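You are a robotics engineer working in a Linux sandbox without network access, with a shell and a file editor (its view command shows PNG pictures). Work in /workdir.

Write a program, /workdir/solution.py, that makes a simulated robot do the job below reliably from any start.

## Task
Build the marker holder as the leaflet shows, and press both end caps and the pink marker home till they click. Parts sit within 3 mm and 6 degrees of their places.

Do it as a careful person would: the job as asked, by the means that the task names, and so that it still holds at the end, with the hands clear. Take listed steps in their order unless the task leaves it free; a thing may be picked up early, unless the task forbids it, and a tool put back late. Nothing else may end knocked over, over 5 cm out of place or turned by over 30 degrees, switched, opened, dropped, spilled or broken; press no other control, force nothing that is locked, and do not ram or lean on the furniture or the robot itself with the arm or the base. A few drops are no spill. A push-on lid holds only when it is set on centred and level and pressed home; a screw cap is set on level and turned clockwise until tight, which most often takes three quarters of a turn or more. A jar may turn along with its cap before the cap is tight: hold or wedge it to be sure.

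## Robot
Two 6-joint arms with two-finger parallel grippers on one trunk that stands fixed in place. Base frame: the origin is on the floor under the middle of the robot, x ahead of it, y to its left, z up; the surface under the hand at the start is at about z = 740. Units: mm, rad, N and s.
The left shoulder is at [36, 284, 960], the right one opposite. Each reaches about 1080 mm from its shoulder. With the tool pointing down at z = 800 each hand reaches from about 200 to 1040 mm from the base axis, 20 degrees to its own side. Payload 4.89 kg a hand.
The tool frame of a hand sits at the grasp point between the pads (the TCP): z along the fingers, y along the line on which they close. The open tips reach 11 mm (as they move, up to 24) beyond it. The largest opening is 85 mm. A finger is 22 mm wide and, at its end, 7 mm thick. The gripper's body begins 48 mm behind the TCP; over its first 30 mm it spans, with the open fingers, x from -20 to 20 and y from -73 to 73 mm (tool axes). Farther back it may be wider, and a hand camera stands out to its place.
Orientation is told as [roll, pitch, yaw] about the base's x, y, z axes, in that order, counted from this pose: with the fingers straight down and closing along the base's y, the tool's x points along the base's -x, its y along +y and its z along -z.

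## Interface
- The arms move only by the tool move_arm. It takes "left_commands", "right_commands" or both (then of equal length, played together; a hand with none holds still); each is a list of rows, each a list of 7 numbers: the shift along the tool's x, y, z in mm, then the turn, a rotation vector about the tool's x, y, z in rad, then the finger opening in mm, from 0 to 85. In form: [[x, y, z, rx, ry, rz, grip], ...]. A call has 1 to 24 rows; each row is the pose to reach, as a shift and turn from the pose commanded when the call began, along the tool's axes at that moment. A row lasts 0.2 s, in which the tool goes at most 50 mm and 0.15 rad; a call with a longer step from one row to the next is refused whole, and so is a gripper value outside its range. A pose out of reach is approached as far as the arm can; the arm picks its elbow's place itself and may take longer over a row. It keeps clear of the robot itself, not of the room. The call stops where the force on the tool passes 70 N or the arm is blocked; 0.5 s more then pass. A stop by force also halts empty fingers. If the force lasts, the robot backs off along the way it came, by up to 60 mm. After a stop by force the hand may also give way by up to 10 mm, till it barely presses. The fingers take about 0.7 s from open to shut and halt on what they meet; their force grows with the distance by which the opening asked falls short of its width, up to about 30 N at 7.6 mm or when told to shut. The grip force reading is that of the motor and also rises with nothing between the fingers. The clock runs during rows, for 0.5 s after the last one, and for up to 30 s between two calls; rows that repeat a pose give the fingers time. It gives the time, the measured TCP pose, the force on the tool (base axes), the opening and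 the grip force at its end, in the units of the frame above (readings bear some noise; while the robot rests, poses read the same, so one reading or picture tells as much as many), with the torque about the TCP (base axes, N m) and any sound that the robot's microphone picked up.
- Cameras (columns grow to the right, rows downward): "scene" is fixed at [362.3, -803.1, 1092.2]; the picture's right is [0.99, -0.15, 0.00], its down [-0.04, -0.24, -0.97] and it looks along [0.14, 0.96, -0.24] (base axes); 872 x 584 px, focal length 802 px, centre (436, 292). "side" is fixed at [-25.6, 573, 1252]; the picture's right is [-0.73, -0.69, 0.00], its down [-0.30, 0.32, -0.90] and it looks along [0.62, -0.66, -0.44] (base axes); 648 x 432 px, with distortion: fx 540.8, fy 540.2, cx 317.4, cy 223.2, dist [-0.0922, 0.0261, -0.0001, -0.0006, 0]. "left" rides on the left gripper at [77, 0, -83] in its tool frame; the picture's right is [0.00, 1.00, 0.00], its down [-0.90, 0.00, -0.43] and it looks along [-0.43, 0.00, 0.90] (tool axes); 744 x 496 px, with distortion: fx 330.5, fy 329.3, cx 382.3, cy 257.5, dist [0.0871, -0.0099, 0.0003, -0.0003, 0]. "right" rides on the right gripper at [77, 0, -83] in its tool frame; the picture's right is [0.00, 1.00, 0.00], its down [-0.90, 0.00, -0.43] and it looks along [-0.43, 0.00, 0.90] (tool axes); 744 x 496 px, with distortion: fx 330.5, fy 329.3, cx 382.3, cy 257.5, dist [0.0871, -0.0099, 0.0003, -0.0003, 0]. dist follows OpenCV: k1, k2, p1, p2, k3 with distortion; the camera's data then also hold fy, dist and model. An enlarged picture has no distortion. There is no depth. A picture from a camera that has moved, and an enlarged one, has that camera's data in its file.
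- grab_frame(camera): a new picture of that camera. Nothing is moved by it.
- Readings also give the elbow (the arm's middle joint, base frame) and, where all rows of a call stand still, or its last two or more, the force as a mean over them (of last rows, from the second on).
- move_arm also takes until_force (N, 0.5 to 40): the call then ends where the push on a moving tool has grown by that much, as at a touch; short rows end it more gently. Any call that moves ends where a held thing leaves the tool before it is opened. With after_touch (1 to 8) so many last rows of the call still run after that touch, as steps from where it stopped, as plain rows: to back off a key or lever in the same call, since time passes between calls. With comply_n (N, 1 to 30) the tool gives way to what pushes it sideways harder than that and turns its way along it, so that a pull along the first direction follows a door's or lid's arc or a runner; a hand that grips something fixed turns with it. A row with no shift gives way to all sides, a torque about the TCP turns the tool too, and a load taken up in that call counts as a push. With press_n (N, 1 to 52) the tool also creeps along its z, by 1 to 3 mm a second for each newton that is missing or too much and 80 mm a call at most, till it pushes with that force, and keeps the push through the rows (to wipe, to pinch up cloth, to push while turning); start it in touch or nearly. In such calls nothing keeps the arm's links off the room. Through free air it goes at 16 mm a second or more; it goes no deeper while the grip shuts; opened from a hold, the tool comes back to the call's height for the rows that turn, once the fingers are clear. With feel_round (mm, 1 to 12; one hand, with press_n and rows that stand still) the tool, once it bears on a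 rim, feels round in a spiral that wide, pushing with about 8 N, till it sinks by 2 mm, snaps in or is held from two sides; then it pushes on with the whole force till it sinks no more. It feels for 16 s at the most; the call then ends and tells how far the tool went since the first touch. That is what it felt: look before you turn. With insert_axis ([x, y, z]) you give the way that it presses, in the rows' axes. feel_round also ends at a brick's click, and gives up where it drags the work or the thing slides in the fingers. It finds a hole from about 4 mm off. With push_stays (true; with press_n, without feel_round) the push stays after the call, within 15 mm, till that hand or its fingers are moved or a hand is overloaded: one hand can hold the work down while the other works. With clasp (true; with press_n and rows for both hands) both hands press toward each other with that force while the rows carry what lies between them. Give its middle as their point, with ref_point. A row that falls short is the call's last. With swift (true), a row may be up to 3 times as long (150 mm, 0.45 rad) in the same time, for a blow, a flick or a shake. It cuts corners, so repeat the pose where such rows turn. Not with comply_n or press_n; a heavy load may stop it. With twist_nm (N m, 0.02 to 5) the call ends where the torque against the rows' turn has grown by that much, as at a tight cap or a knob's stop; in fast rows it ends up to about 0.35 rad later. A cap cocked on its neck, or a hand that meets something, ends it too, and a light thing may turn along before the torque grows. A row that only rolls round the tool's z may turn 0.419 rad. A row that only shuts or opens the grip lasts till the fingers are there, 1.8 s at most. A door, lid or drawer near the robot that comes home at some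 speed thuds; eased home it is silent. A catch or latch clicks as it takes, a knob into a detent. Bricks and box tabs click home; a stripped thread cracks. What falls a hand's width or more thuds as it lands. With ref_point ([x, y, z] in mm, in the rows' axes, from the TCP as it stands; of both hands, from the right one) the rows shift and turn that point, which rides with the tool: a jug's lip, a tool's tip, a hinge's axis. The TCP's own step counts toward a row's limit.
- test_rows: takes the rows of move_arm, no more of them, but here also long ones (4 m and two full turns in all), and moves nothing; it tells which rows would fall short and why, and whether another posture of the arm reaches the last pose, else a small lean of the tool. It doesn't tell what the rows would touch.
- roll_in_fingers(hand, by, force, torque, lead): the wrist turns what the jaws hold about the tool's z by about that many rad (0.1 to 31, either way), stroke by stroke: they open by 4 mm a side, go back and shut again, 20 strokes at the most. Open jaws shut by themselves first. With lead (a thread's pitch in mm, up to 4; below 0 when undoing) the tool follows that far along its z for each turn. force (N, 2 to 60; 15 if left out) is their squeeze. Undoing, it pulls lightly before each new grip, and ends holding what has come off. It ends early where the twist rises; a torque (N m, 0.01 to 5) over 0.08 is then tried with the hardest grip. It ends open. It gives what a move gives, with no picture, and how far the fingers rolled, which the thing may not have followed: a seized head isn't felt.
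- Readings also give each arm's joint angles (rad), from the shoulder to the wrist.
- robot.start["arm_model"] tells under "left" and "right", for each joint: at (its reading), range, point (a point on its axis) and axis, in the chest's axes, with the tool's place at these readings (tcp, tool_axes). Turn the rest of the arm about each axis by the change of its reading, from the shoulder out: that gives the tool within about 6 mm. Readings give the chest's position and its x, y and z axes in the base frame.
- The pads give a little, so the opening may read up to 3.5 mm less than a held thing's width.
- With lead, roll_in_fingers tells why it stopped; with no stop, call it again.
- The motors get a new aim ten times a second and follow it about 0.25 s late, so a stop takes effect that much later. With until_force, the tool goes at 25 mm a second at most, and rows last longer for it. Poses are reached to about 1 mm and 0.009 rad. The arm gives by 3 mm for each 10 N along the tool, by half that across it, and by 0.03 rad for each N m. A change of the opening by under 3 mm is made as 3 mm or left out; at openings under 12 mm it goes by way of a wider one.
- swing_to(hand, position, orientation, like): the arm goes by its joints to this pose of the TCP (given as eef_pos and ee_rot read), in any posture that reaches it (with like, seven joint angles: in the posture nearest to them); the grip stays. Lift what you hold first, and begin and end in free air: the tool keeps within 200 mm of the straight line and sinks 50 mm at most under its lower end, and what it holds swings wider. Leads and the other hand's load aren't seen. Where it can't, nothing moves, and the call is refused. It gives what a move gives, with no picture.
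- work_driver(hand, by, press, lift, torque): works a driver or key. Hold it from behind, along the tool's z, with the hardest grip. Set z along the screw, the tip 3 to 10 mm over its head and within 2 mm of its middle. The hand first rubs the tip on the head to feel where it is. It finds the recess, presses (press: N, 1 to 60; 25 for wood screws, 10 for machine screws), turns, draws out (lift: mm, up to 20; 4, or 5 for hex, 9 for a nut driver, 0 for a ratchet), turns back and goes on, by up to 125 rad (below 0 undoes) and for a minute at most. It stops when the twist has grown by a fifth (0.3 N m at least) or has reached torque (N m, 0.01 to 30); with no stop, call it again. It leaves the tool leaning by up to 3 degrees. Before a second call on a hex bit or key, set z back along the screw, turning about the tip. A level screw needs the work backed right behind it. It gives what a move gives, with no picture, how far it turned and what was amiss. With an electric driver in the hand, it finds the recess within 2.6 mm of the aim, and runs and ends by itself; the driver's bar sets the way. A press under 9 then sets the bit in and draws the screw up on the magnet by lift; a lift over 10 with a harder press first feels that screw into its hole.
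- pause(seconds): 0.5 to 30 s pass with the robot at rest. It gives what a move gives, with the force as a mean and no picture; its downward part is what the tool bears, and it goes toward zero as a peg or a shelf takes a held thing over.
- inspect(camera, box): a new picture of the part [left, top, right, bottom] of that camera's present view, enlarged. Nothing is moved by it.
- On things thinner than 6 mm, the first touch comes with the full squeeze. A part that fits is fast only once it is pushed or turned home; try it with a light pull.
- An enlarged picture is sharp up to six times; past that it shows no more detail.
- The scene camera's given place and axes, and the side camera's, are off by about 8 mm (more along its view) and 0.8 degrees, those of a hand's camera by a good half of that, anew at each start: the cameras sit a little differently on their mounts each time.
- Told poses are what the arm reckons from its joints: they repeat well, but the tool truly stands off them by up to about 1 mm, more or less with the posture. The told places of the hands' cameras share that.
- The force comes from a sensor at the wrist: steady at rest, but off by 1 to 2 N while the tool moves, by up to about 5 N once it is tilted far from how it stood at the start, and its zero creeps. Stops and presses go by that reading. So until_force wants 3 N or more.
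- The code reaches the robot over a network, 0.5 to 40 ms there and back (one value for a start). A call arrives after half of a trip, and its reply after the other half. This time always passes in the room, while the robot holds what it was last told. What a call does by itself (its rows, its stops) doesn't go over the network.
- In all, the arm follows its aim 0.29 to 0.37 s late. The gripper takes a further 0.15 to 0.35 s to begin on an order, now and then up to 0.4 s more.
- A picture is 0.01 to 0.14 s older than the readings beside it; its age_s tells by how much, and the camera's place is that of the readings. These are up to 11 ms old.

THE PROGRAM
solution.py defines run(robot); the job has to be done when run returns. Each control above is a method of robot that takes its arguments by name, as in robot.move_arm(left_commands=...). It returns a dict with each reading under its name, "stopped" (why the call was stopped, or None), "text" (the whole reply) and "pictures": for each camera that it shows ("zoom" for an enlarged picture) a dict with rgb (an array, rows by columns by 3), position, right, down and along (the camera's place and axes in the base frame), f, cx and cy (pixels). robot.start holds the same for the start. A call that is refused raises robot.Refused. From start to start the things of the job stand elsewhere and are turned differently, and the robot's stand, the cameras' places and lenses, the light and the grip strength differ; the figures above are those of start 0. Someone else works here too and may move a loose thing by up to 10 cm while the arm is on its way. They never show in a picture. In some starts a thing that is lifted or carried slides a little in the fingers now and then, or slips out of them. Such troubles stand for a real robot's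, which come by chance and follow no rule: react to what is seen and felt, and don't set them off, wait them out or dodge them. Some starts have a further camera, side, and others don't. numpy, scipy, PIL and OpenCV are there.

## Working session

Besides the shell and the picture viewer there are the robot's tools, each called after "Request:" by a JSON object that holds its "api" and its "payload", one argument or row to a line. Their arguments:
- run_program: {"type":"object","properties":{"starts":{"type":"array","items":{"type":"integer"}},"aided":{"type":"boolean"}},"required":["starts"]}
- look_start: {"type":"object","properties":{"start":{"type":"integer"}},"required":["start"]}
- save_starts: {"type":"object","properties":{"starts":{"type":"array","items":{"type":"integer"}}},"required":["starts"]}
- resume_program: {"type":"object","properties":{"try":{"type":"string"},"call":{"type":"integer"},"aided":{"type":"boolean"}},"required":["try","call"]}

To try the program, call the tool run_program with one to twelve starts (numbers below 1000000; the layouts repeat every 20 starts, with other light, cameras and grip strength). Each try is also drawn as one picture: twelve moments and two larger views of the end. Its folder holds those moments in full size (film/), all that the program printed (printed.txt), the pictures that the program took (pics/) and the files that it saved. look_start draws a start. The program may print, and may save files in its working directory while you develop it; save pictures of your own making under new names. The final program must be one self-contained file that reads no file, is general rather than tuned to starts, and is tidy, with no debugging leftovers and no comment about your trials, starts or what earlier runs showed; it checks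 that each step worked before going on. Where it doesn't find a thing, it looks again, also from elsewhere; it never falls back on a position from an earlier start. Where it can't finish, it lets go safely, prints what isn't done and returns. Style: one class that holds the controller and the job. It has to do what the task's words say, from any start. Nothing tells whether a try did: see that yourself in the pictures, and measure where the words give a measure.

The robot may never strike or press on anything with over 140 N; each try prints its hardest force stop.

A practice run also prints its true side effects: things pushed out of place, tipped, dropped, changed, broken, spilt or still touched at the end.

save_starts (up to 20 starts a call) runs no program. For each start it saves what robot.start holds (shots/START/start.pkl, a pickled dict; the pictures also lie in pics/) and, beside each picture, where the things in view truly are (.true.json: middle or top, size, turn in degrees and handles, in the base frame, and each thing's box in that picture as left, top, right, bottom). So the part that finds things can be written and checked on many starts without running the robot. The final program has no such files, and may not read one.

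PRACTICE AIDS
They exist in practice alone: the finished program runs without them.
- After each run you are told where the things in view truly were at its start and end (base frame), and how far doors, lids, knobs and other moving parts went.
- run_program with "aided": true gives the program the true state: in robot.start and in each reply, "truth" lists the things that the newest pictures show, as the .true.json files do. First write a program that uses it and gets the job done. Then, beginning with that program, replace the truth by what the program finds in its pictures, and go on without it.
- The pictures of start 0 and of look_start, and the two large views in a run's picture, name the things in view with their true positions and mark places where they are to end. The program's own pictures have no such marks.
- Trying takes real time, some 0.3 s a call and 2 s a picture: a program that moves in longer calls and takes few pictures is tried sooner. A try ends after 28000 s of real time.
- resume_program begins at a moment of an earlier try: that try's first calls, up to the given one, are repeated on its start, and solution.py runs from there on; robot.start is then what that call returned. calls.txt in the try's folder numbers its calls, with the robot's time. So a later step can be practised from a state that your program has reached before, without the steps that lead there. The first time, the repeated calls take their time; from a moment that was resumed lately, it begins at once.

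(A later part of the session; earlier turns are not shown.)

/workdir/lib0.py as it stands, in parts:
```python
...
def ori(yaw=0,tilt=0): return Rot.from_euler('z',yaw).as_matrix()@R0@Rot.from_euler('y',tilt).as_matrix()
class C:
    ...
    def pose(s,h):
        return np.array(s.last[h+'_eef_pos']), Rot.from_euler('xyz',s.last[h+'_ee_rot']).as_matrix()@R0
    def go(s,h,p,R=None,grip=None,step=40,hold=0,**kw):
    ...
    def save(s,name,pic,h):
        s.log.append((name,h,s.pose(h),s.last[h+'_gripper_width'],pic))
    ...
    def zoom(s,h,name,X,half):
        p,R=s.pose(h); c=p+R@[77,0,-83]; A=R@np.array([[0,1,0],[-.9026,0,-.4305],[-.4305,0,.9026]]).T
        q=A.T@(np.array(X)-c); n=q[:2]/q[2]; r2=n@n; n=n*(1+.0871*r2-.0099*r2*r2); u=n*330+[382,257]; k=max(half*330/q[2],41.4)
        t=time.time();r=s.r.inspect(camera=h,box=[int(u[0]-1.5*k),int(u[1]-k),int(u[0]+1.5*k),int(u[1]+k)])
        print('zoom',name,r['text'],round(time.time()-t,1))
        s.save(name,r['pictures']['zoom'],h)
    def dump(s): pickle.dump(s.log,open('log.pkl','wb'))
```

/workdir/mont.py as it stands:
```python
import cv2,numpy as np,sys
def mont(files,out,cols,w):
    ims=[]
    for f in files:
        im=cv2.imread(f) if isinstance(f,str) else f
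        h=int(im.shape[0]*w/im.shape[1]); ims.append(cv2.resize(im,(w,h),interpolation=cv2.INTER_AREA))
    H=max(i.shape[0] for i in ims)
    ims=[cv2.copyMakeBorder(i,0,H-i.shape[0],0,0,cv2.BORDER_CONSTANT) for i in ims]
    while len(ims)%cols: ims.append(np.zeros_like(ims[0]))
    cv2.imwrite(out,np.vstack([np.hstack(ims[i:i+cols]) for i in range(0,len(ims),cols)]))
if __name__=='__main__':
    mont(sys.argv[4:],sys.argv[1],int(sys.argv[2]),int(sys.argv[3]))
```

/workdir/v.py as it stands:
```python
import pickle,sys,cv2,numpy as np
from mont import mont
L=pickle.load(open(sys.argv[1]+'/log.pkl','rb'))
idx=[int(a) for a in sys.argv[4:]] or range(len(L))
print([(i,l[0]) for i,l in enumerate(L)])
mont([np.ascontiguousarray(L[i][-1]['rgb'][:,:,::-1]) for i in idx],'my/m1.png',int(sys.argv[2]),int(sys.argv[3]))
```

View /workdir/my/m1.png

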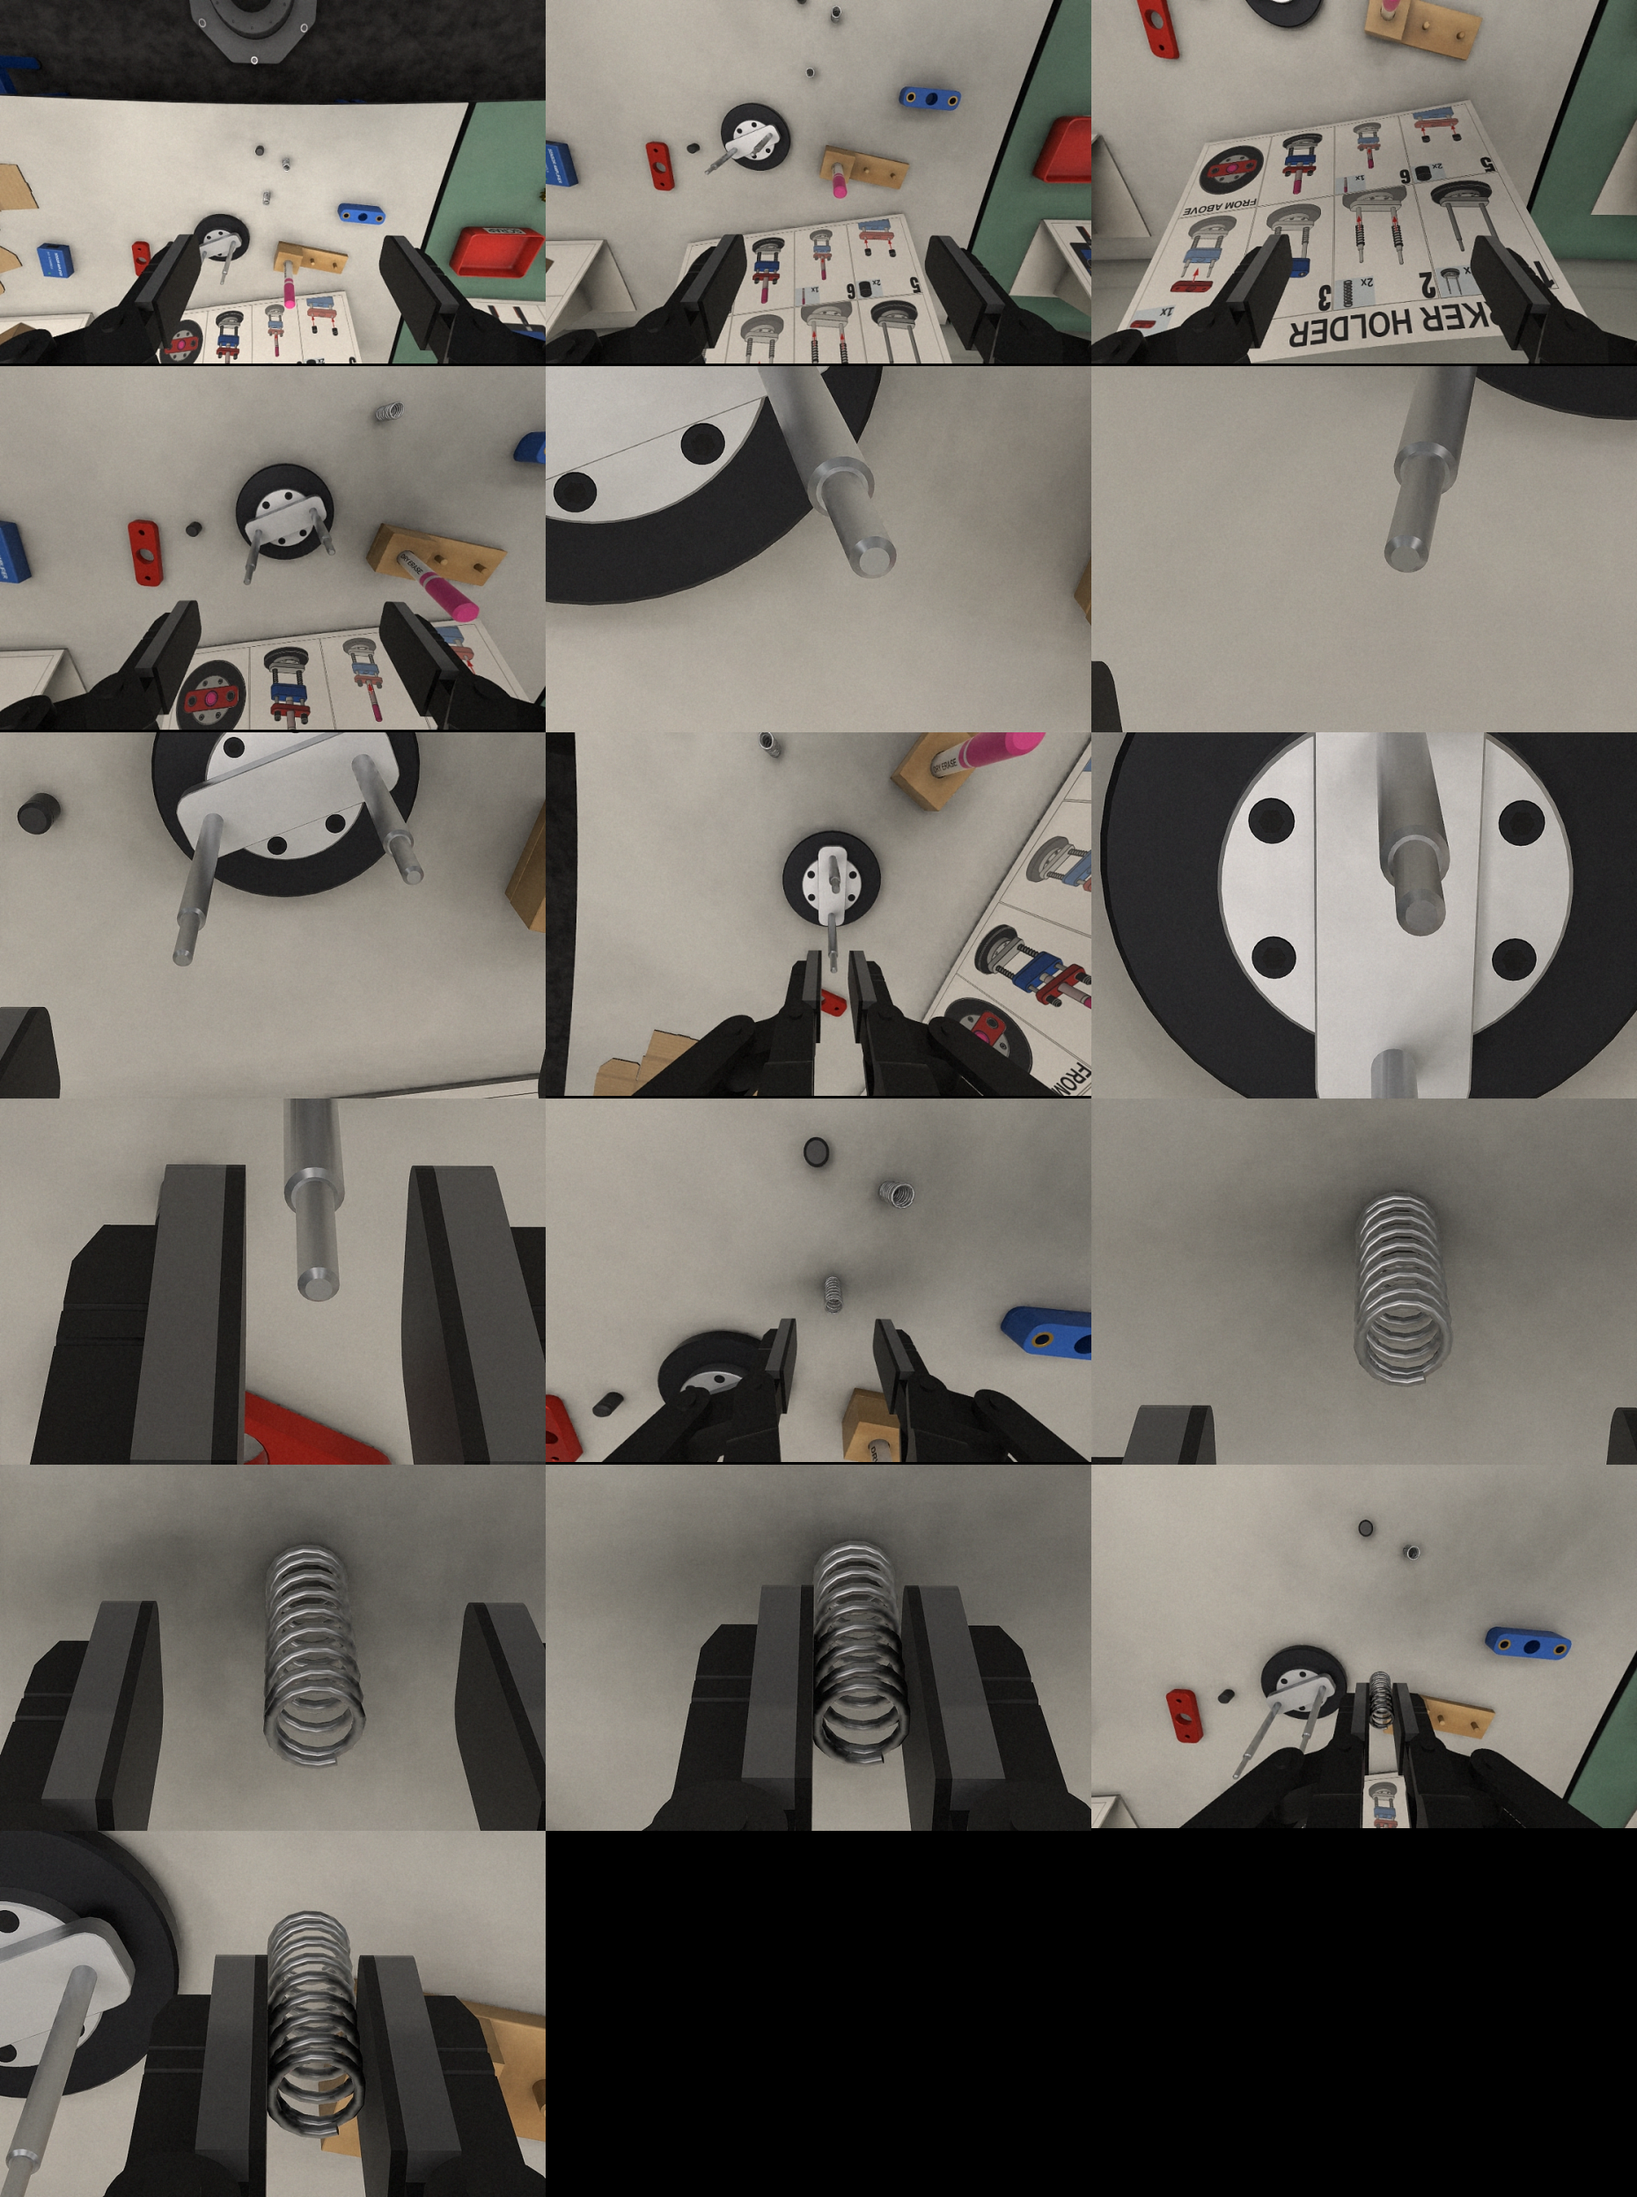

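```bash
cd /workdir; cat > exp.py <<'E'
def run(robot):
    c=C(robot); h='left'
    r=c.go('right',[450,-480,1080])
    b=np.array([550,-17,872.])
    c.go(h,b+[0,0,150],ori(),grip=30)
    c.go(h,b+[40,0,45],ori())
    cum=np.zeros(6)
    def st(d,hold=0):
        cum[:]+=d
        r=robot.move_arm(left_commands=[[*map(float,d),30]]*(1+hold)); c.last.update(r)
        r2=robot.inspect(camera=h,box=[320,150,444,233]); p=r2['pictures']['zoom']; c.save('z',p,h)
        print(np.round(cum,4),r['left_eef_pos'],r['left_ee_rot'],r['left_joint angles'],p['position'],p['along'])
    for k in range(2): st([0,0,0,0,0,0])
    for k in range(5): st([.2,0,0,0,0,0])
    for k in range(6): st([-.2,0,0,0,0,0])
    st([0,0,0,0,0,0],5)
    for k in range(3): st([0,.3,0,0,0,0])
    for k in range(3): st([0,-.3,0,0,0,0])
    for k in range(3): st([0,0,1,0,0,0])
    for k in range(3): st([0,0,-1,0,0,0])
    st([5,0,0,0,0,0]);st([-5,0,0,0,0,0]);st([0,5,0,0,0,0]);st([0,-5,0,0,0,0])
    c.dump()
E
cat lib0.py exp.py > solution.py
```

```text
(no output)
```

Request:
{"api": "run_program", "payload": {
  "starts": [0]
}}

```text
start 0: the program ran to its end; ended at 32 s after 63 calls; force stops 0; side effects: none; picture: runs/004_start0/film.png
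truly, at the start (base frame, mm): holder base middle [550.0, -17.0, 806.0], turned 113.0 degrees; coil spring middle [454.0, 73.0, 758.0], turned 29.0 degrees; coil spring middle [390.0, 106.0, 758.0], turned 61.0 degrees; blue carriage middle [488.0, 246.0, 752.0], turned -96.0 degrees; red bridge middle [603.0, -180.0, 745.0], turned -6.0 degrees; end cap middle [370.0, 62.0, 747.0], turned -16.0 degrees; end cap middle [569.0, -120.0, 747.0], turned 96.0 degrees; pink marker middle [590.0, 113.0, 808.0], turned -103.0 degrees; sensor amplifier middle [598.0, -335.0, 748.0], turned -10.0 degrees; peg board middle [601.0, 161.0, 757.0], turned -103.0 degrees; brown mailer left lid wing middle [593.0, -436.0, 741.0], turned to 0.0 degrees (shut 90.0, open 0.0); brown mailer left back ear middle [517.0, -432.0, 741.0], turned to 0.0 degrees (shut 90.0, open 0.0); mailer leaflet middle [847.0, -530.0, 873.0], turned -90.0 degrees; brown mailer tuck flap middle [664.0, -530.0, 741.0], turned to -0.0 degrees (shut 90.0, open 0.0); brown mailer left inner wall middle [444.0, -358.0, 741.0], turned to -0.0 degrees (shut 90.0, open 0.0); brown mailer lid middle [593.0, -530.0, 741.0], turned to -0.0 degrees (shut 90.0, open 0.0)
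truly, at the end (base frame, mm): holder base middle [550.0, -17.0, 806.0], turned 113.0 degrees; coil spring middle [454.0, 73.0, 758.0], turned 29.0 degrees; coil spring middle [390.0, 106.0, 758.0], turned 61.0 degrees; blue carriage middle [488.0, 246.0, 752.0], turned -96.0 degrees; red bridge middle [603.0, -180.0, 745.0], turned -6.0 degrees; end cap middle [370.0, 62.0, 747.0], turned -16.0 degrees; end cap middle [569.0, -120.0, 747.0], turned 96.0 degrees; pink marker middle [590.0, 113.0, 808.0], turned -103.0 degrees; peg board middle [601.0, 161.0, 757.0], turned -103.0 degrees; holder leaflet middle [821.0, 51.0, 873.0], turned -81.0 degrees; brown mailer middle [444.0, -530.0, 741.0], turned -90.0 degrees; brown mailer left outer wall middle [444.0, -420.0, 741.0], turned to -0.0 degrees (shut 90.0, open 0.0); brown mailer left back ear middle [517.0, -432.0, 741.0], turned to 0.0 degrees (shut 90.0, open 0.0); brown mailer back wall middle [519.0, -530.0, 741.0], turned to -0.0 degrees (shut 90.0, open 0.0); brown mailer left wall top middle [444.0, -389.0, 741.0], turned to -0.0 degrees (shut 90.0, open 0.0); brown mailer left front ear middle [371.0, -432.0, 741.0], turned to -0.0 degrees (shut 90.0, open 0.0)
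truly, parts that move: brown mailer left lid wing turns from 90 (shut) to 0 (open) degrees: 0 at the start, 0 to 0 on the way, 0 at the end; brown mailer left back ear turns from 90 (shut) to 0 (open) degrees: 0 at the start, 0 to 0 on the way, 0 at the end; brown mailer tuck flap turns from 90 (shut) to 0 (open) degrees: -0 at the start, -0 to -0 on the way, -0 at the end; brown mailer left inner wall turns from 90 (shut) to 0 (open) degrees: -0 at the start, -0 to -0 on the way, -0 at the end; brown mailer lid turns from 90 (shut) to 0 (open) degrees: -0 at the start, -0 to -0 on the way, -0 at the end; brown mailer left outer wall turns from 90 (shut) to 0 (open) degrees: -0 at the start, -0 to -0 on the way, -0 at the end; brown mailer back wall turns from 90 (shut) to 0 (open) degrees: -0 at the start, -0 to -0 on the way, -0 at the end; brown mailer left wall top turns from 90 (shut) to 0 (open) degrees: -0 at the start, -0 to -0 on the way, -0 at the end
, 0.0, 1.473, 2.016, 1.567, 0.483] [511.9 -15.2 999.5] [ 0.4335 -0.0079 -0.9011]
[-0.2  0.9  0.   0.   0.   0. ] [590.4, -16.1, 917.0] [-0.005, -0.004, -0.007] [0.49, 0.538, 0.0, 1.473, 2.016, 1.567, 0.485] [511.9 -15.2 999.5] [ 0.4334 -0.0078 -0.9011]
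[-0.2  0.6  0.   0.   0.   0. ] [590.4, -16.1, 917.0] [-0.005, -0.004, -0.007] [0.49, 0.538, 0.0, 1.473, 2.016, 1.567, 0.485] [511.9 -15.2 999.5] [ 0.4334 -0.0078 -0.9011]
[-0.2  0.3  0.   0.   0.   0. ] [590.4, -16.1, 917.0] [-0.005, -0.004, -0.007] [0.49, 0.538, 0.0, 1.473, 2.016, 1.567, 0.485] [511.9 -15.2 999.5] [ 0.4335 -0.0078 -0.9011]
[-0.2 -0.   0.   0.   0.   0. ] [590.0, -17.2, 916.8] [-0.005, -0.004, -0.007] [0.492, 0.538, 0.0, 1.471, 2.014, 1.567, 0.485] [511.6 -16.3 999.5] [ 0.4334 -0.0074 -0.9012]
[-0.2 -0.   1.   0.   0.   0. ] [590.2, -17.3, 916.1] [-0.005, -0.004, -0.007] [0.492, 0.539, 0.0, 1.473, 2.018, 1.567, 0.485] [511.6 -16.1 998.4] [ 0.4336 -0.0074 -0.9011]
[-0.2 -0.   2.   0.   0.   0. ] [590.3, -17.4, 914.8] [-0.005, -0.004, -0.007] [0.492, 0.539, 0.0, 1.475, 2.019, 1.567, 0.485] [511.6 -16.3 997.4] [ 0.4336 -0.0078 -0.901 ]
[-0.2 -0.   3.   0.   0.   0. ] [590.2, -17.4, 913.9] [-0.005, -0.004, -0.007] [0.492, 0.541, 0.0, 1.475, 2.021, 1.567, 0.485] [511.6 -16.1 996.2] [ 0.4337 -0.0076 -0.9011]
[-0.2 -0.   2.   0.   0.   0. ] [590.2, -17.3, 914.9] [-0.005, -0.004, -0.007] [0.492, 0.539, 0.0, 1.475, 2.019, 1.567, 0.485] [511.6 -16.2 997.2] [ 0.4332 -0.0073 -0.9013]
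[-0.2 -0.   1.   0.   0.   0. ] [590.2, -17.1, 915.9] [-0.005, -0.004, -0.007] [0.492, 0.539, 0.0, 1.473, 2.018, 1.567, 0.485] [511.4 -16.2 998.3] [ 0.4334 -0.0076 -0.9012]
[-0.2 -0.   0.   0.   0.   0. ] [590.2, -17.2, 916.9] [-0.005, -0.004, -0.007] [0.492, 0.538, 0.0, 1.471, 2.016, 1.567, 0.485] [511.3 -16.2 999.2] [ 0.4331 -0.0074 -0.9014]
[ 4.8 -0.   0.   0.   0.   0. ] [585.3, -17.5, 917.1] [-0.005, -0.004, -0.007] [0.496, 0.529, 0.0, 1.485, 2.021, 1.567, 0.489] [506.7 -16.7 999.3] [ 0.4341 -0.0081 -0.9008]
[-0.2 -0.   0.   0.   0.   0. ] [590.3, -17.1, 916.9] [-0.005, -0.002, -0.007] [0.492, 0.538, 0.0, 1.471, 2.014, 1.567, 0.485] [511.8 -16.  999.2] [ 0.4328 -0.0074 -0.9015]
[-0.2  5.   0.   0.   0.   0. ] [590.4, -12.3, 917.5] [-0.007, -0.003, -0.007] [0.485, 0.531, 0.0, 1.482, 2.019, 1.567, 0.478] [511.6 -11.3 999.8] [ 0.434  -0.0083 -0.9009]
[-0.2  0.   0.   0.   0.   0. ] [590.4, -16.7, 916.8] [-0.005, -0.003, -0.007] [0.492, 0.538, 0.0, 1.471, 2.014, 1.567, 0.485] [511.9 -16.  999.3] [ 0.433  -0.0072 -0.9013]
```

```bash
cd /workdir; cat > t.py <<'E'
import pickle,cv2,numpy as np,glob
d=sorted(glob.glob('runs/*'))[-1]
L=pickle.load(open(d+'/log.pkl','rb'))
T=[l for l in open(d+'/printed.txt') if l.startswith('[')]
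def proj(p,X):
    q=np.array([p['right'],p['down'],p['along']])@(X-p['position']); return p['f']*q[:2]/q[2]+[p['cx'],p['cy']],q[2]
p0=L[0][-1]; g0=cv2.cvtColor(p0['rgb'],7).astype(np.float32)
ray=p0['along']+p0['right']*(372-p0['cx'])/p0['f']+p0['down']*(248-p0['cy'])/p0['f']; X=p0['position']+ray*(760-p0['position'][2])/ray[2]
print(X)
for l,t in zip(L,T):
    p=l[-1]; g=cv2.cvtColor(p['rgb'],7).astype(np.float32)
    s,_=cv2.phaseCorrelate(g0,g,cv2.createHanningWindow(g.shape[::-1],cv2.CV_32F))
    u,z=proj(p,X); k=z/p['f']
    print(t.split(']')[0].replace(' ',''),l[2][0],t.split(']')[2],'seen',np.round(np.array(s)*k,2),'told',np.round((u-[372,248])*k,2))
cv2.imwrite('my/m1.png',p0['rgb'][:,:,::-1])
E
python3 t.py
```

```text
[573.19744329 -18.32555486 760.        ]
[0.0.0.0.0.0. [590.2 -17.3 917. ]  [-0.005, -0.004, -0.007 seen [0. 0.] told [0.01 0.03]
[0.0.0.0.0.0. [590.3 -17.3 917.1]  [-0.005, -0.004, -0.007 seen [-0.   -0.01] told [0.01 0.01]
[0.20.0.0.0.0. [590.3 -17.3 917.1]  [-0.005, -0.004, -0.007 seen [-0.01 -0.01] told [0.01 0.01]
[0.40.0.0.0.0. [590.3 -17.3 917.1]  [-0.005, -0.004, -0.007 seen [-0.02 -0.01] told [-0.09  0.01]
[0.60.0.0.0.0. [590.3 -17.3 917.1]  [-0.005, -0.004, -0.007 seen [-0.01 -0.01] told [-0.09  0.01]
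[0.80.0.0.0.0. [589.3 -17.1 917. ]  [-0.005, -0.004, -0.007 seen [-0.12  0.97] told [-0.17  1.24]
[1.0.0.0.0.0. [589.4 -17.1 917. ]  [-0.005, -0.004, -0.007 seen [-0.15  0.98] told [-0.2   1.28]
[0.80.0.0.0.0. [589.4 -17.1 917. ]  [-0.005, -0.004, -0.007 seen [-0.15  0.98] told [-0.2   1.28]
[0.60.0.0.0.0. [589.4 -17.1 917. ]  [-0.005, -0.004, -0.007 seen [-0.15  0.98] told [-0.2   1.26]
[0.40.0.0.0.0. [589.4 -17.1 917. ]  [-0.005, -0.004, -0.007 seen [-0.15  0.98] told [-0.2   1.28]
[0.20.0.0.0.0. [589.9 -17.4 916.8]  [-0.005, -0.004, -0.007 seen [-0.09  0.01] told [-0.19  0.2 ]
[0.0.0.0.0.0. [589.9 -17.4 916.9]  [-0.005, -0.004, -0.007 seen [-0.02 -0.01] told [-0.17  0.25]
[-0.20.0.0.0.0. [589.9 -17.4 916.8]  [-0.005, -0.004, -0.007 seen [-0.03 -0.  ] told [-0.17  0.25]
[-0.20.0.0.0.0. [589.9 -17.4 916.9]  [-0.005, -0.004, -0.007 seen [-0.02 -0.01] told [-0.17  0.24]
[-0.20.30.0.0.0. [589.9 -17.4 916.9]  [-0.005, -0.004, -0.007 seen [-0.03 -0.01] told [-0.17  0.24]
[-0.20.60.0.0.0. [590.4 -16.1 917.1]  [-0.005, -0.004, -0.007 seen [-1.08 -0.16] told [-1.13 -0.12]
[-0.20.90.0.0.0. [590.4 -16.1 917. ]  [-0.005, -0.004, -0.007 seen [-1.09 -0.14] told [-1.16 -0.12]
[-0.20.60.0.0.0. [590.4 -16.1 917. ]  [-0.005, -0.004, -0.007 seen [-1.08 -0.14] told [-1.16 -0.12]
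[-0.20.30.0.0.0. [590.4 -16.1 917. ]  [-0.005, -0.004, -0.007 seen [-1.09 -0.14] told [-1.16 -0.12]
[-0.2-0.0.0.0.0. [590.  -17.2 916.8]  [-0.005, -0.004, -0.007 seen [-0.03  0.08] told [-0.13  0.18]
[-0.2-0.1.0.0.0. [590.2 -17.3 916.1]  [-0.005, -0.004, -0.007 seen [-0.01  0.35] told [-0.37  0.43]
[-0.2-0.2.0.0.0. [590.3 -17.4 914.8]  [-0.005, -0.004, -0.007 seen [0.02 0.59] told [-0.08  0.65]
[-0.2-0.3.0.0.0. [590.2 -17.4 913.9]  [-0.005, -0.004, -0.007 seen [0.04 0.83] told [-0.31  0.94]
[-0.2-0.2.0.0.0. [590.2 -17.3 914.9]  [-0.005, -0.004, -0.007 seen [-0.08  0.7 ] told [-0.28  0.82]
[-0.2-0.1.0.0.0. [590.2 -17.1 915.9]  [-0.005, -0.004, -0.007 seen [-0.08  0.39] told [-0.18  0.68]
[-0.2-0.0.0.0.0. [590.2 -17.2 916.9]  [-0.005, -0.004, -0.007 seen [-0.1   0.12] told [-0.25  0.62]
[4.8-0.0.0.0.0. [585.3 -17.5 917.1]  [-0.005, -0.004, -0.007 seen [0.12 4.86] told [0.46 4.87]
[-0.2-0.0.0.0.0. [590.3 -17.1 916.9]  [-0.005, -0.002, -0.007 seen [-0.28  0.01] told [-0.45  0.23]
[-0.25.0.0.0.0. [590.4 -12.3 917.5]  [-0.007, -0.003, -0.007 seen [-5.19 -0.38] told [-4.91 -0.05]
[-0.20.0.0.0.0. [590.4 -16.7 916.8]  [-0.005, -0.003, -0.007 seen [-0.74 -0.13] told [-0.49  0.01]
```

```bash
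cd /workdir; cat > exp.py <<'E'
def run(robot):
    c=C(robot); h='left'
    r=c.go('right',[450,-480,1080])
    b=np.array([550,-17,872.])
    c.go(h,b+[0,0,150],ori(.5),grip=30)
    c.go(h,b+[35,20,45],ori(.5))
    cum=np.zeros(6)
    def st(d,hold=0,**kw):
        cum[:]+=d
        r=robot.move_arm(left_commands=[[*map(float,d),30]]*(1+hold),**kw); c.last.update(r)
        r2=robot.inspect(camera=h,box=[320,150,444,233]); p=r2['pictures']['zoom']; c.save('z',p,h)
        print(np.round(cum,4),r['left_eef_pos'],r['left_ee_rot'],r['left_joint angles'],p['position'],p['along'])
    for k in range(1): st([0,0,0,0,0,0])
    for k in range(10): st([.3,0,0,0,0,0])
    for k in range(6): st([-.3,0,0,0,0,0],until_force=10)
    for k in range(6): st([0,0,0,.003,0,0])
    for k in range(6): st([0,0,0,-.003,0,0])
    for k in range(4): st([0,0,0,0,0,.003])
    st([0,0,0,0,0,-.012])
    for k in range(5):
        st([0,0,-20,0,0,0]); st([0,.25,20,0,0,0])
    c.dump()
E
cat lib0.py exp.py > solution.py
```

```text
(no output)
```

Request:
{"api": "run_program", "payload": {
  "starts": [0]
}}

```text
start 0: the program ran to its end; ended at 44 s after 91 calls; force stops 0; side effects: none; picture: runs/005_start0/film.png
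truly, at the start (base frame, mm): holder base middle [550.0, -17.0, 806.0], turned 113.0 degrees; coil spring middle [454.0, 73.0, 758.0], turned 29.0 degrees; coil spring middle [390.0, 106.0, 758.0], turned 61.0 degrees; blue carriage middle [488.0, 246.0, 752.0], turned -96.0 degrees; red bridge middle [603.0, -180.0, 745.0], turned -6.0 degrees; end cap middle [370.0, 62.0, 747.0], turned -16.0 degrees; end cap middle [569.0, -120.0, 747.0], turned 96.0 degrees; pink marker middle [590.0, 113.0, 808.0], turned -103.0 degrees; sensor amplifier middle [598.0, -335.0, 748.0], turned -10.0 degrees; peg board middle [601.0, 161.0, 757.0], turned -103.0 degrees; brown mailer left lid wing middle [593.0, -436.0, 741.0], turned to 0.0 degrees (shut 90.0, open 0.0); brown mailer left back ear middle [517.0, -432.0, 741.0], turned to 0.0 degrees (shut 90.0, open 0.0); mailer leaflet middle [847.0, -530.0, 873.0], turned -90.0 degrees; brown mailer tuck flap middle [664.0, -530.0, 741.0], turned to -0.0 degrees (shut 90.0, open 0.0); brown mailer left inner wall middle [444.0, -358.0, 741.0], turned to -0.0 degrees (shut 90.0, open 0.0); brown mailer lid middle [593.0, -530.0, 741.0], turned to -0.0 degrees (shut 90.0, open 0.0)
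truly, at the end (base frame, mm): holder base middle [550.0, -17.0, 806.0], turned 113.0 degrees; coil spring middle [454.0, 73.0, 758.0], turned 29.0 degrees; coil spring middle [390.0, 106.0, 758.0], turned 61.0 degrees; blue carriage middle [488.0, 246.0, 752.0], turned -96.0 degrees; red bridge middle [603.0, -180.0, 745.0], turned -6.0 degrees; end cap middle [370.0, 62.0, 747.0], turned -16.0 degrees; end cap middle [569.0, -120.0, 747.0], turned 96.0 degrees; pink marker middle [590.0, 113.0, 808.0], turned -103.0 degrees; peg board middle [601.0, 161.0, 757.0], turned -103.0 degrees; holder leaflet middle [821.0, 51.0, 873.0], turned -81.0 degrees; brown mailer middle [444.0, -530.0, 741.0], turned -90.0 degrees; brown mailer left outer wall middle [444.0, -420.0, 741.0], turned to -0.0 degrees (shut 90.0, open 0.0); brown mailer left back ear middle [517.0, -432.0, 741.0], turned to 0.0 degrees (shut 90.0, open 0.0); brown mailer back wall middle [519.0, -530.0, 741.0], turned to -0.0 degrees (shut 90.0, open 0.0); brown mailer left wall top middle [444.0, -389.0, 741.0], turned to -0.0 degrees (shut 90.0, open 0.0); brown mailer left front ear middle [371.0, -432.0, 741.0], turned to -0.0 degrees (shut 90.0, open 0.0)
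truly, parts that move: brown mailer left lid wing turns from 90 (shut) to 0 (open) degrees: 0 at the start, 0 to 0 on the way, 0 at the end; brown mailer left back ear turns from 90 (shut) to 0 (open) degrees: 0 at the start, 0 to 0 on the way, 0 at the end; brown mailer tuck flap turns from 90 (shut) to 0 (open) degrees: -0 at the start, -0 to -0 on the way, -0 at the end; brown mailer left inner wall turns from 90 (shut) to 0 (open) degrees: -0 at the start, -0 to -0 on the way, -0 at the end; brown mailer lid turns from 90 (shut) to 0 (open) degrees: -0 at the start, -0 to -0 on the way, -0 at the end; brown mailer left outer wall turns from 90 (shut) to 0 (open) degrees: -0 at the start, -0 to -0 on the way, -0 at the end; brown mailer back wall turns from 90 (shut) to 0 (open) degrees: -0 at the start, -0 to -0 on the way, -0 at the end; brown mailer left wall top turns from 90 (shut) to 0 (open) degrees: -0 at the start, -0 to -0 on the way, -0 at the end
 2.028, 1.564, 0.97] [ 514.6  -34.7 1000.3] [ 0.3742  0.2004 -0.9054]
[1.2   0.    0.    0.    0.    0.006] [583.4, 2.4, 917.2] [-0.004, 0.007, 0.49] [0.469, 0.501, 0.0, 1.529, 2.03, 1.564, 0.96] [ 514.6  -33.1 1000.3] [ 0.3761  0.1968 -0.9054]
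[1.2   0.    0.    0.    0.    0.009] [583.4, 2.3, 917.1] [-0.004, 0.007, 0.49] [0.469, 0.501, 0.0, 1.527, 2.028, 1.564, 0.96] [ 514.5  -33.2 1000.3] [ 0.3761  0.1968 -0.9054]
[1.2   0.    0.    0.    0.    0.012] [583.4, 2.3, 917.1] [-0.004, 0.007, 0.49] [0.469, 0.501, 0.0, 1.527, 2.028, 1.564, 0.96] [ 514.5  -33.2 1000.3] [ 0.3761  0.1968 -0.9054]
[1.2 0.  0.  0.  0.  0. ] [583.4, 2.3, 917.1] [-0.004, 0.007, 0.499] [0.469, 0.501, 0.0, 1.529, 2.03, 1.564, 0.969] [ 514.9  -33.8 1000.1] [ 0.3746  0.2006 -0.9053]
[  1.2   0.  -20.    0.    0.    0. ] [583.2, 2.3, 936.7] [-0.004, 0.007, 0.499] [0.469, 0.482, 0.0, 1.503, 1.984, 1.564, 0.969] [ 514.8  -33.9 1020.2] [ 0.3743  0.2006 -0.9053]
[1.2  0.25 0.   0.   0.   0.  ] [583.5, 2.2, 917.2] [-0.004, 0.007, 0.499] [0.469, 0.503, 0.0, 1.527, 2.028, 1.564, 0.969] [514.9 -33.9 999.9] [ 0.374   0.2007 -0.9055]
[  1.2    0.25 -20.     0.     0.     0.  ] [583.3, 2.4, 936.7] [-0.004, 0.007, 0.499] [0.469, 0.482, 0.0, 1.503, 1.984, 1.564, 0.969] [ 514.6  -33.8 1020. ] [ 0.3743  0.2003 -0.9054]
[1.2 0.5 0.  0.  0.  0. ] [582.7, 2.3, 916.9] [-0.004, 0.007, 0.499] [0.469, 0.501, 0.0, 1.529, 2.03, 1.564, 0.969] [514.2 -33.9 999.9] [ 0.3744  0.2005 -0.9054]
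[  1.2   0.5 -20.    0.    0.    0. ] [582.4, 2.4, 937.1] [-0.004, 0.007, 0.499] [0.469, 0.48, 0.0, 1.506, 1.984, 1.564, 0.969] [ 514.2  -33.8 1020.4] [ 0.3743  0.2006 -0.9053]
[1.2  0.75 0.   0.   0.   0.  ] [582.9, 2.2, 917.1] [-0.004, 0.007, 0.499] [0.469, 0.501, 0.0, 1.529, 2.03, 1.564, 0.969] [ 514.4  -33.9 1000.1] [ 0.3743  0.2002 -0.9055]
[  1.2    0.75 -20.     0.     0.     0.  ] [582.7, 2.5, 937.0] [-0.004, 0.007, 0.499] [0.469, 0.48, 0.0, 1.504, 1.984, 1.564, 0.969] [ 514.   -33.6 1020.3] [ 0.3745  0.2003 -0.9053]
[1.2 1.  0.  0.  0.  0. ] [583.2, 2.4, 917.0] [-0.004, 0.007, 0.499] [0.469, 0.501, 0.0, 1.529, 2.028, 1.564, 0.969] [ 514.5  -33.7 1000.3] [ 0.3743  0.2007 -0.9053]
[  1.2   1.  -20.    0.    0.    0. ] [582.6, 2.3, 936.8] [-0.004, 0.007, 0.499] [0.469, 0.48, 0.0, 1.504, 1.984, 1.564, 0.969] [ 514.2  -33.5 1019.9] [ 0.3743  0.2005 -0.9053]
[1.2  1.25 0.   0.   0.   0.  ] [582.9, 2.5, 917.1] [-0.004, 0.007, 0.499] [0.469, 0.501, 0.0, 1.529, 2.03, 1.564, 0.969] [ 514.3  -33.7 1000.1] [ 0.3745  0.2004 -0.9053]
```

```bash
cd /workdir; python3 t.py
```

```text
[568.37160526  -6.50731649 760.        ]
[0.0.0.0.0.0. [584.5   2.2 917.2]  [-0.003, 0.007, 0.499 seen [0. 0.] told [-0.02  0.01]
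[0.30.0.0.0.0. [584.5   2.2 917.2]  [-0.003, 0.007, 0.499 seen [-0.01 -0.  ] told [-0.04  0.04]
[0.60.0.0.0.0. [584.5   2.2 917.2]  [-0.003, 0.007, 0.499 seen [-0.   -0.01] told [-0.02  0.06]
[0.90.0.0.0.0. [583.3   2.4 917.1]  [-0.003, 0.007, 0.499 seen [-0.62  0.82] told [-0.46  0.91]
[1.20.0.0.0.0. [583.4   2.4 917. ]  [-0.003, 0.007, 0.499 seen [-0.62  0.75] told [-0.41  0.85]
[1.50.0.0.0.0. [583.3   1.2 917. ]  [-0.003, 0.007, 0.499 seen [0.21 1.44] told [0.12 1.66]
[1.80.0.0.0.0. [583.3   1.2 917. ]  [-0.003, 0.007, 0.499 seen [0.16 1.39] told [0.05 1.61]
[2.10.0.0.0.0. [582.5   1.6 917.3]  [-0.003, 0.007, 0.499 seen [-0.44  2.24] told [-0.29  2.3 ]
[2.40.0.0.0.0. [582.5   1.6 917.3]  [-0.003, 0.007, 0.499 seen [-0.44  2.2 ] told [-0.27  2.26]
[2.70.0.0.0.0. [582.5   1.6 917.3]  [-0.003, 0.007, 0.499 seen [-0.44  2.22] told [-0.29  2.26]
[3.0.0.0.0.0. [582.5   1.6 917.3]  [-0.003, 0.007, 0.499 seen [-0.44  2.22] told [-0.3   2.26]
[2.70.0.0.0.0. [582.5   1.6 917.3]  [-0.003, 0.007, 0.499 seen [-0.44  2.22] told [-0.34  2.35]
[2.40.0.0.0.0. [582.5   1.6 917.3]  [-0.003, 0.007, 0.499 seen [-0.44  2.22] told [-0.29  2.26]
[2.10.0.0.0.0. [582.5   1.6 917.3]  [-0.003, 0.007, 0.499 seen [-0.44  2.2 ] told [-0.3   2.26]
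[1.80.0.0.0.0. [582.5   1.6 917.3]  [-0.003, 0.007, 0.499 seen [-0.43  2.22] told [-0.27  2.26]
[1.50.0.0.0.0. [583.5   1.5 917.1]  [-0.003, 0.007, 0.499 seen [0.2  1.36] told [0.1  1.68]
[1.20.0.0.0.0. [583.4   1.4 917.1]  [-0.003, 0.007, 0.499 seen [0.17 1.38] told [0.17 1.78]
[1.20.0.0.0030.0. [583.4   1.4 917.1]  [-0.003, 0.007, 0.499 seen [0.22 1.38] told [0.19 1.79]
[1.20.0.0.0060.0. [583.4   1.4 917.1]  [-0.003, 0.007, 0.499 seen [0.21 1.38] told [0.19 1.78]
[1.20.0.0.0090.0. [583.3   1.7 917.2]  [-0.016, 0.005, 0.499 seen [1.84 1.09] told [1.91 1.27]
[1.20.0.0.0120.0. [583.3   1.5 917.1]  [-0.016, 0.005, 0.499 seen [1.98 1.19] told [2.04 1.36]
[1.20.0.0.0150.0. [583.3   1.6 917.1]  [-0.016, 0.005, 0.499 seen [1.97 1.14] told [2.04 1.36]
[1.20.0.0.0180.0. [583.3   1.6 917.1]  [-0.016, 0.005, 0.499 seen [1.97 1.15] told [2.04 1.36]
[1.20.0.0.0150.0. [583.3   1.6 917.1]  [-0.016, 0.005, 0.499 seen [1.97 1.14] told [2.04 1.36]
[1.20.0.0.0120.0. [583.3   1.6 917.1]  [-0.016, 0.005, 0.499 seen [1.97 1.15] told [2.04 1.36]
[1.20.0.0.0090.0. [583.3   1.6 917.1]  [-0.016, 0.005, 0.499 seen [1.96 1.14] told [2.04 1.36]
[1.20.0.0.0060.0. [583.3   1.6 917.1]  [-0.016, 0.005, 0.499 seen [1.97 1.15] told [2.04 1.36]
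[1.20.0.0.0030.0. [583.4   1.3 917.1]  [-0.003, 0.007, 0.499 seen [0.25 1.47] told [0.24 1.65]
[1.20.0.0.0.0. [583.4   1.5 917.1]  [-0.003, 0.007, 0.499 seen [0.14 1.37] told [0.13 1.55]
[1.20.0.0.0.0.003 [583.4   1.5 917.1]  [-0.003, 0.007, 0.499 seen [0.14 1.39] told [0.13 1.55]
[1.20.0.0.0.0.006 [583.4   2.4 917.2]  [-0.004, 0.007, 0.49 seen [-0.87  0.79] told [-0.66  0.86]
[1.20.0.0.0.0.009 [583.4   2.3 917.1]  [-0.004, 0.007, 0.49 seen [-0.81  0.86] told [-0.61  0.96]
[1.20.0.0.0.0.012 [583.4   2.3 917.1]  [-0.004, 0.007, 0.49 seen [-0.83  0.81] told [-0.64  0.96]
[1.20.0.0.0.0. [583.4   2.3 917.1]  [-0.004, 0.007, 0.499 seen [-0.64  0.77] told [-0.48  0.82]
[1.20.-20.0.0.0. [583.2   2.3 936.7]  [-0.004, 0.007, 0.499 seen [-0.25 -3.93] told [-0.38 -3.86]
[1.20.250.0.0.0. [583.5   2.2 917.2]  [-0.004, 0.007, 0.499 seen [-0.45  0.77] told [-0.5   1.04]
[1.20.25-20.0.0.0. [583.3   2.4 936.7]  [-0.004, 0.007, 0.499 seen [-0.22 -3.92] told [-0.53 -3.65]
[1.20.50.0.0.0. [582.7   2.3 916.9]  [-0.004, 0.007, 0.499 seen [-0.89  1.46] told [-0.79  1.59]
[1.20.5-20.0.0.0. [582.4   2.4 937.1]  [-0.004, 0.007, 0.499 seen [-0.73 -3.28] told [-0.76 -3.46]
[1.20.750.0.0.0. [582.9   2.2 917.1]  [-0.004, 0.007, 0.499 seen [-0.85  1.32] told [-0.64  1.45]
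[1.20.75-20.0.0.0. [582.7   2.5 937. ]  [-0.004, 0.007, 0.499 seen [-0.7  -3.56] told [-0.96 -3.33]
[1.21.0.0.0.0. [583.2   2.4 917. ]  [-0.004, 0.007, 0.499 seen [-0.87  1.24] told [-0.85  1.13]
[1.21.-20.0.0.0. [582.6   2.3 936.8]  [-0.004, 0.007, 0.499 seen [-0.65 -3.39] told [-1.   -3.46]
[1.21.250.0.0.0. [582.9   2.5 917.1]  [-0.004, 0.007, 0.499 seen [-0.94  1.19] told [-0.88  1.35]
```

```bash
cd /workdir; cat > exp.py <<'E'
def run(robot):
    c=C(robot); h='left'
    def zs(name,box):
        c.save(name,robot.inspect(camera='scene',box=box)['pictures']['zoom'],h)
    zs('hold_top',[425,275,570,372]); zs('hold_bot',[425,350,570,447]); zs('blue',[300,315,445,412]); zs('red',[510,420,655,517])
    r=c.go('right',[450,-480,1080])
    b=np.array([550,-17,872.])
    c.go(h,b+[0,0,150],ori(),grip=85)
    for yaw,tilt,dx,dz in [(0,0,0,70),(0,0,60,70),(0,0,60,160),(-1,0,50,70),(1,0,50,70),(1.5,0,20,70),(0,-.4,20,80),(0,.35,20,100),(-1.5,0,0,100)]:
        R=ori(yaw,tilt); p=b+[0,0,dz]+dx*np.array([np.cos(yaw),np.sin(yaw),0])
        c.go(h,p,R); c.zoom(h,'holder',b-[0,0,85],70)
    for name,X,half in [('blue',[488,246,760],35),('marker',[590,113,850],35),('cap',[370,62,750],15),('red',[603,-180,748],35)]:
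        X=np.array(X,float)
        c.go(h,[*c.pose(h)[0][:2],950]); c.go(h,[X[0],X[1],950],ori())
        for dx in (0,60):
            c.go(h,X+[dx,0,60],ori()); c.zoom(h,name,X,half)
    c.dump()
E
cat lib0.py exp.py > solution.py
```

```text
(no output)
```

Request:
{"api": "run_program", "payload": {
  "starts": [0]
}}

```text
start 0: the program crashed; ended at 19 s after 20 calls; force stops 0; side effects: none; picture: runs/006_start0/film.png
truly, at the start (base frame, mm): holder base middle [550.0, -17.0, 806.0], turned 113.0 degrees; coil spring middle [454.0, 73.0, 758.0], turned 29.0 degrees; coil spring middle [390.0, 106.0, 758.0], turned 61.0 degrees; blue carriage middle [488.0, 246.0, 752.0], turned -96.0 degrees; red bridge middle [603.0, -180.0, 745.0], turned -6.0 degrees; end cap middle [370.0, 62.0, 747.0], turned -16.0 degrees; end cap middle [569.0, -120.0, 747.0], turned 96.0 degrees; pink marker middle [590.0, 113.0, 808.0], turned -103.0 degrees; sensor amplifier middle [598.0, -335.0, 748.0], turned -10.0 degrees; peg board middle [601.0, 161.0, 757.0], turned -103.0 degrees; brown mailer left lid wing middle [593.0, -436.0, 741.0], turned to 0.0 degrees (shut 90.0, open 0.0); brown mailer left back ear middle [517.0, -432.0, 741.0], turned to 0.0 degrees (shut 90.0, open 0.0); mailer leaflet middle [847.0, -530.0, 873.0], turned -90.0 degrees; brown mailer tuck flap middle [664.0, -530.0, 741.0], turned to -0.0 degrees (shut 90.0, open 0.0); brown mailer left inner wall middle [444.0, -358.0, 741.0], turned to -0.0 degrees (shut 90.0, open 0.0); brown mailer lid middle [593.0, -530.0, 741.0], turned to -0.0 degrees (shut 90.0, open 0.0)
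truly, at the end (base frame, mm): holder base middle [550.0, -17.0, 806.0], turned 113.0 degrees; coil spring middle [454.0, 73.0, 758.0], turned 29.0 degrees; coil spring middle [390.0, 106.0, 758.0], turned 61.0 degrees; blue carriage middle [488.0, 246.0, 752.0], turned -96.0 degrees; red bridge middle [603.0, -180.0, 745.0], turned -6.0 degrees; end cap middle [370.0, 62.0, 747.0], turned -16.0 degrees; end cap middle [569.0, -120.0, 747.0], turned 96.0 degrees; pink marker middle [590.0, 113.0, 808.0], turned -103.0 degrees; peg board middle [601.0, 161.0, 757.0], turned -103.0 degrees; holder leaflet middle [821.0, 51.0, 873.0], turned -81.0 degrees; brown mailer middle [444.0, -530.0, 741.0], turned -90.0 degrees; brown mailer left outer wall middle [444.0, -420.0, 741.0], turned to -0.0 degrees (shut 90.0, open 0.0); brown mailer left back ear middle [517.0, -432.0, 741.0], turned to 0.0 degrees (shut 90.0, open 0.0); brown mailer back wall middle [519.0, -530.0, 741.0], turned to -0.0 degrees (shut 90.0, open 0.0); brown mailer left wall top middle [444.0, -389.0, 741.0], turned to -0.0 degrees (shut 90.0, open 0.0); brown mailer left front ear middle [371.0, -432.0, 741.0], turned to -0.0 degrees (shut 90.0, open 0.0)
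truly, parts that move: brown mailer left lid wing turns from 90 (shut) to 0 (open) degrees: 0 at the start, 0 to 0 on the way, 0 at the end; brown mailer left back ear turns from 90 (shut) to 0 (open) degrees: 0 at the start, 0 to 0 on the way, 0 at the end; brown mailer tuck flap turns from 90 (shut) to 0 (open) degrees: -0 at the start, -0 to -0 on the way, -0 at the end; brown mailer left inner wall turns from 90 (shut) to 0 (open) degrees: -0 at the start, -0 to -0 on the way, -0 at the end; brown mailer lid turns from 90 (shut) to 0 (open) degrees: -0 at the start, -0 to -0 on the way, -0 at the end; brown mailer left outer wall turns from 90 (shut) to 0 (open) degrees: -0 at the start, -0 to -0 on the way, -0 at the end; brown mailer back wall turns from 90 (shut) to 0 (open) degrees: -0 at the start, -0 to -0 on the way, -0 at the end; brown mailer left front ear turns from 90 (shut) to 0 (open) degrees: -0 at the start, -0 to -0 on the way, -0 at the end
go right [ 450 -480 1080] err [-0.6 -0.3  0.2] [ 0.004 -0.004  0.   ] F [0.0, 0.5, -0.1] w 85.1 None [] t 2.4 1.6
go left [ 550.  -17. 1022.] err [-0.4 -0.1  0. ] [0.004 0.    0.002] F [0.4, 0.0, -0.2] w 85.1 None [] t 4.2 1.3
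go left [550. -17. 942.] err [ 0.5 -0.3 -0.2] [0.    0.    0.002] F [0.3, -0.6, 0.1] w 85.1 None [] t 5.5 1.0
zoom holder 2.70 times; it has an f, cx and cy of its own 1.5
go left [610. -17. 942.] err [-0.2  0.   0.3] [-0.007  0.002 -0.009] F [-0.1, -0.4, -0.1] w 85.1 None [] t 6.6 0.8
zoom holder 2.44 times; it has an f, cx and cy of its own 1.0
go left [ 610.  -17. 1032.] err [-0.7 -0.3  0. ] [ 0.    -0.002  0.002] F [-0.2, 0.1, -0.1] w 85.1 None [] t 7.8 1.1
zoom holder 3.31 times; it has an f, cx and cy of its own 1.1
go left [577.  -59.1 942. ] err [ 1.   0.2 -0.2] [0.0064 0.003  0.005 ] F [0.3, -0.2, 0.3] w 85.1 None [] t 10.1 1.4
zoom holder 2.48 times; it has an f, cx and cy of its own 1.1
go left [577.   25.1 942. ] err [-0.6 -0.4 -0.5] [-0.0038 -0.0059 -0.002 ] F [-0.1, -0.5, 0.2] w 85.1 None [] t 14.0 3.3
zoom holder 2.47 times; it has an f, cx and cy of its own 1.6
go left [551.4   2.9 942. ] err [ 0.8 -0.1  0.5] [0.    0.    0.002] F [0.2, -0.2, 0.0] w 85.1 None [] t 15.5 1.3
zoom holder 2.62 times; it has an f, cx and cy of its own 1.1
go left [570. -17. 952.] err [-0.7  0.3 -0.6] [-0.0018  0.002  -0.0058] F [-1.0, 0.3, -2.8] w 85.1 None [] t 18.6 2.1
Traceback (most recent call last):
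  File "solution.py", line 43, in run
    c.go(h,p,R); c.zoom(h,'holder',b-[0,0,85],70)
                 ~~~~~~^^^^^^^^^^^^^^^^^^^^^^^^^^
  File "solution.py", line 29, in zoom
    t=time.time();r=s.r.inspect(camera=h,box=[int(u[0]-1.5*k),int(u[1]-k),int(u[0]+1.5*k),int(u[1]+k)])
                    ~~~~~~~~~~~^^^^^^^^^^^^^^^^^^^^^^^^^^^^^^^^^^^^^^^^^^^^^^^^^^^^^^^^^^^^^^^^^^^^^^^^
Refused: -25 is not a number from 0 to 496
```

```bash
cd /workdir; python3 v.py runs/006_start0 2 872 0 1 2 3; cp my/m1.png my/m2.png; python3 v.py runs/006_start0 4 440 4 5 6 7 8 9 10 11 12 13 14 15 16 17 18 19
```

```text
Traceback (most recent call last):
  File "/workdir/v.py", line 3, in <module>
    L=pickle.load(open(sys.argv[1]+'/log.pkl','rb'))
                  ~~~~^^^^^^^^^^^^^^^^^^^^^^^^^^^^^
FileNotFoundError: [Errno 2] No such file or directory: 'runs/006_start0/log.pkl'
Traceback (most recent call last):
  File "/workdir/v.py", line 3, in <module>
    L=pickle.load(open(sys.argv[1]+'/log.pkl','rb'))
                  ~~~~^^^^^^^^^^^^^^^^^^^^^^^^^^^^^
FileNotFoundError: [Errno 2] No such file or directory: 'runs/006_start0/log.pkl'
```

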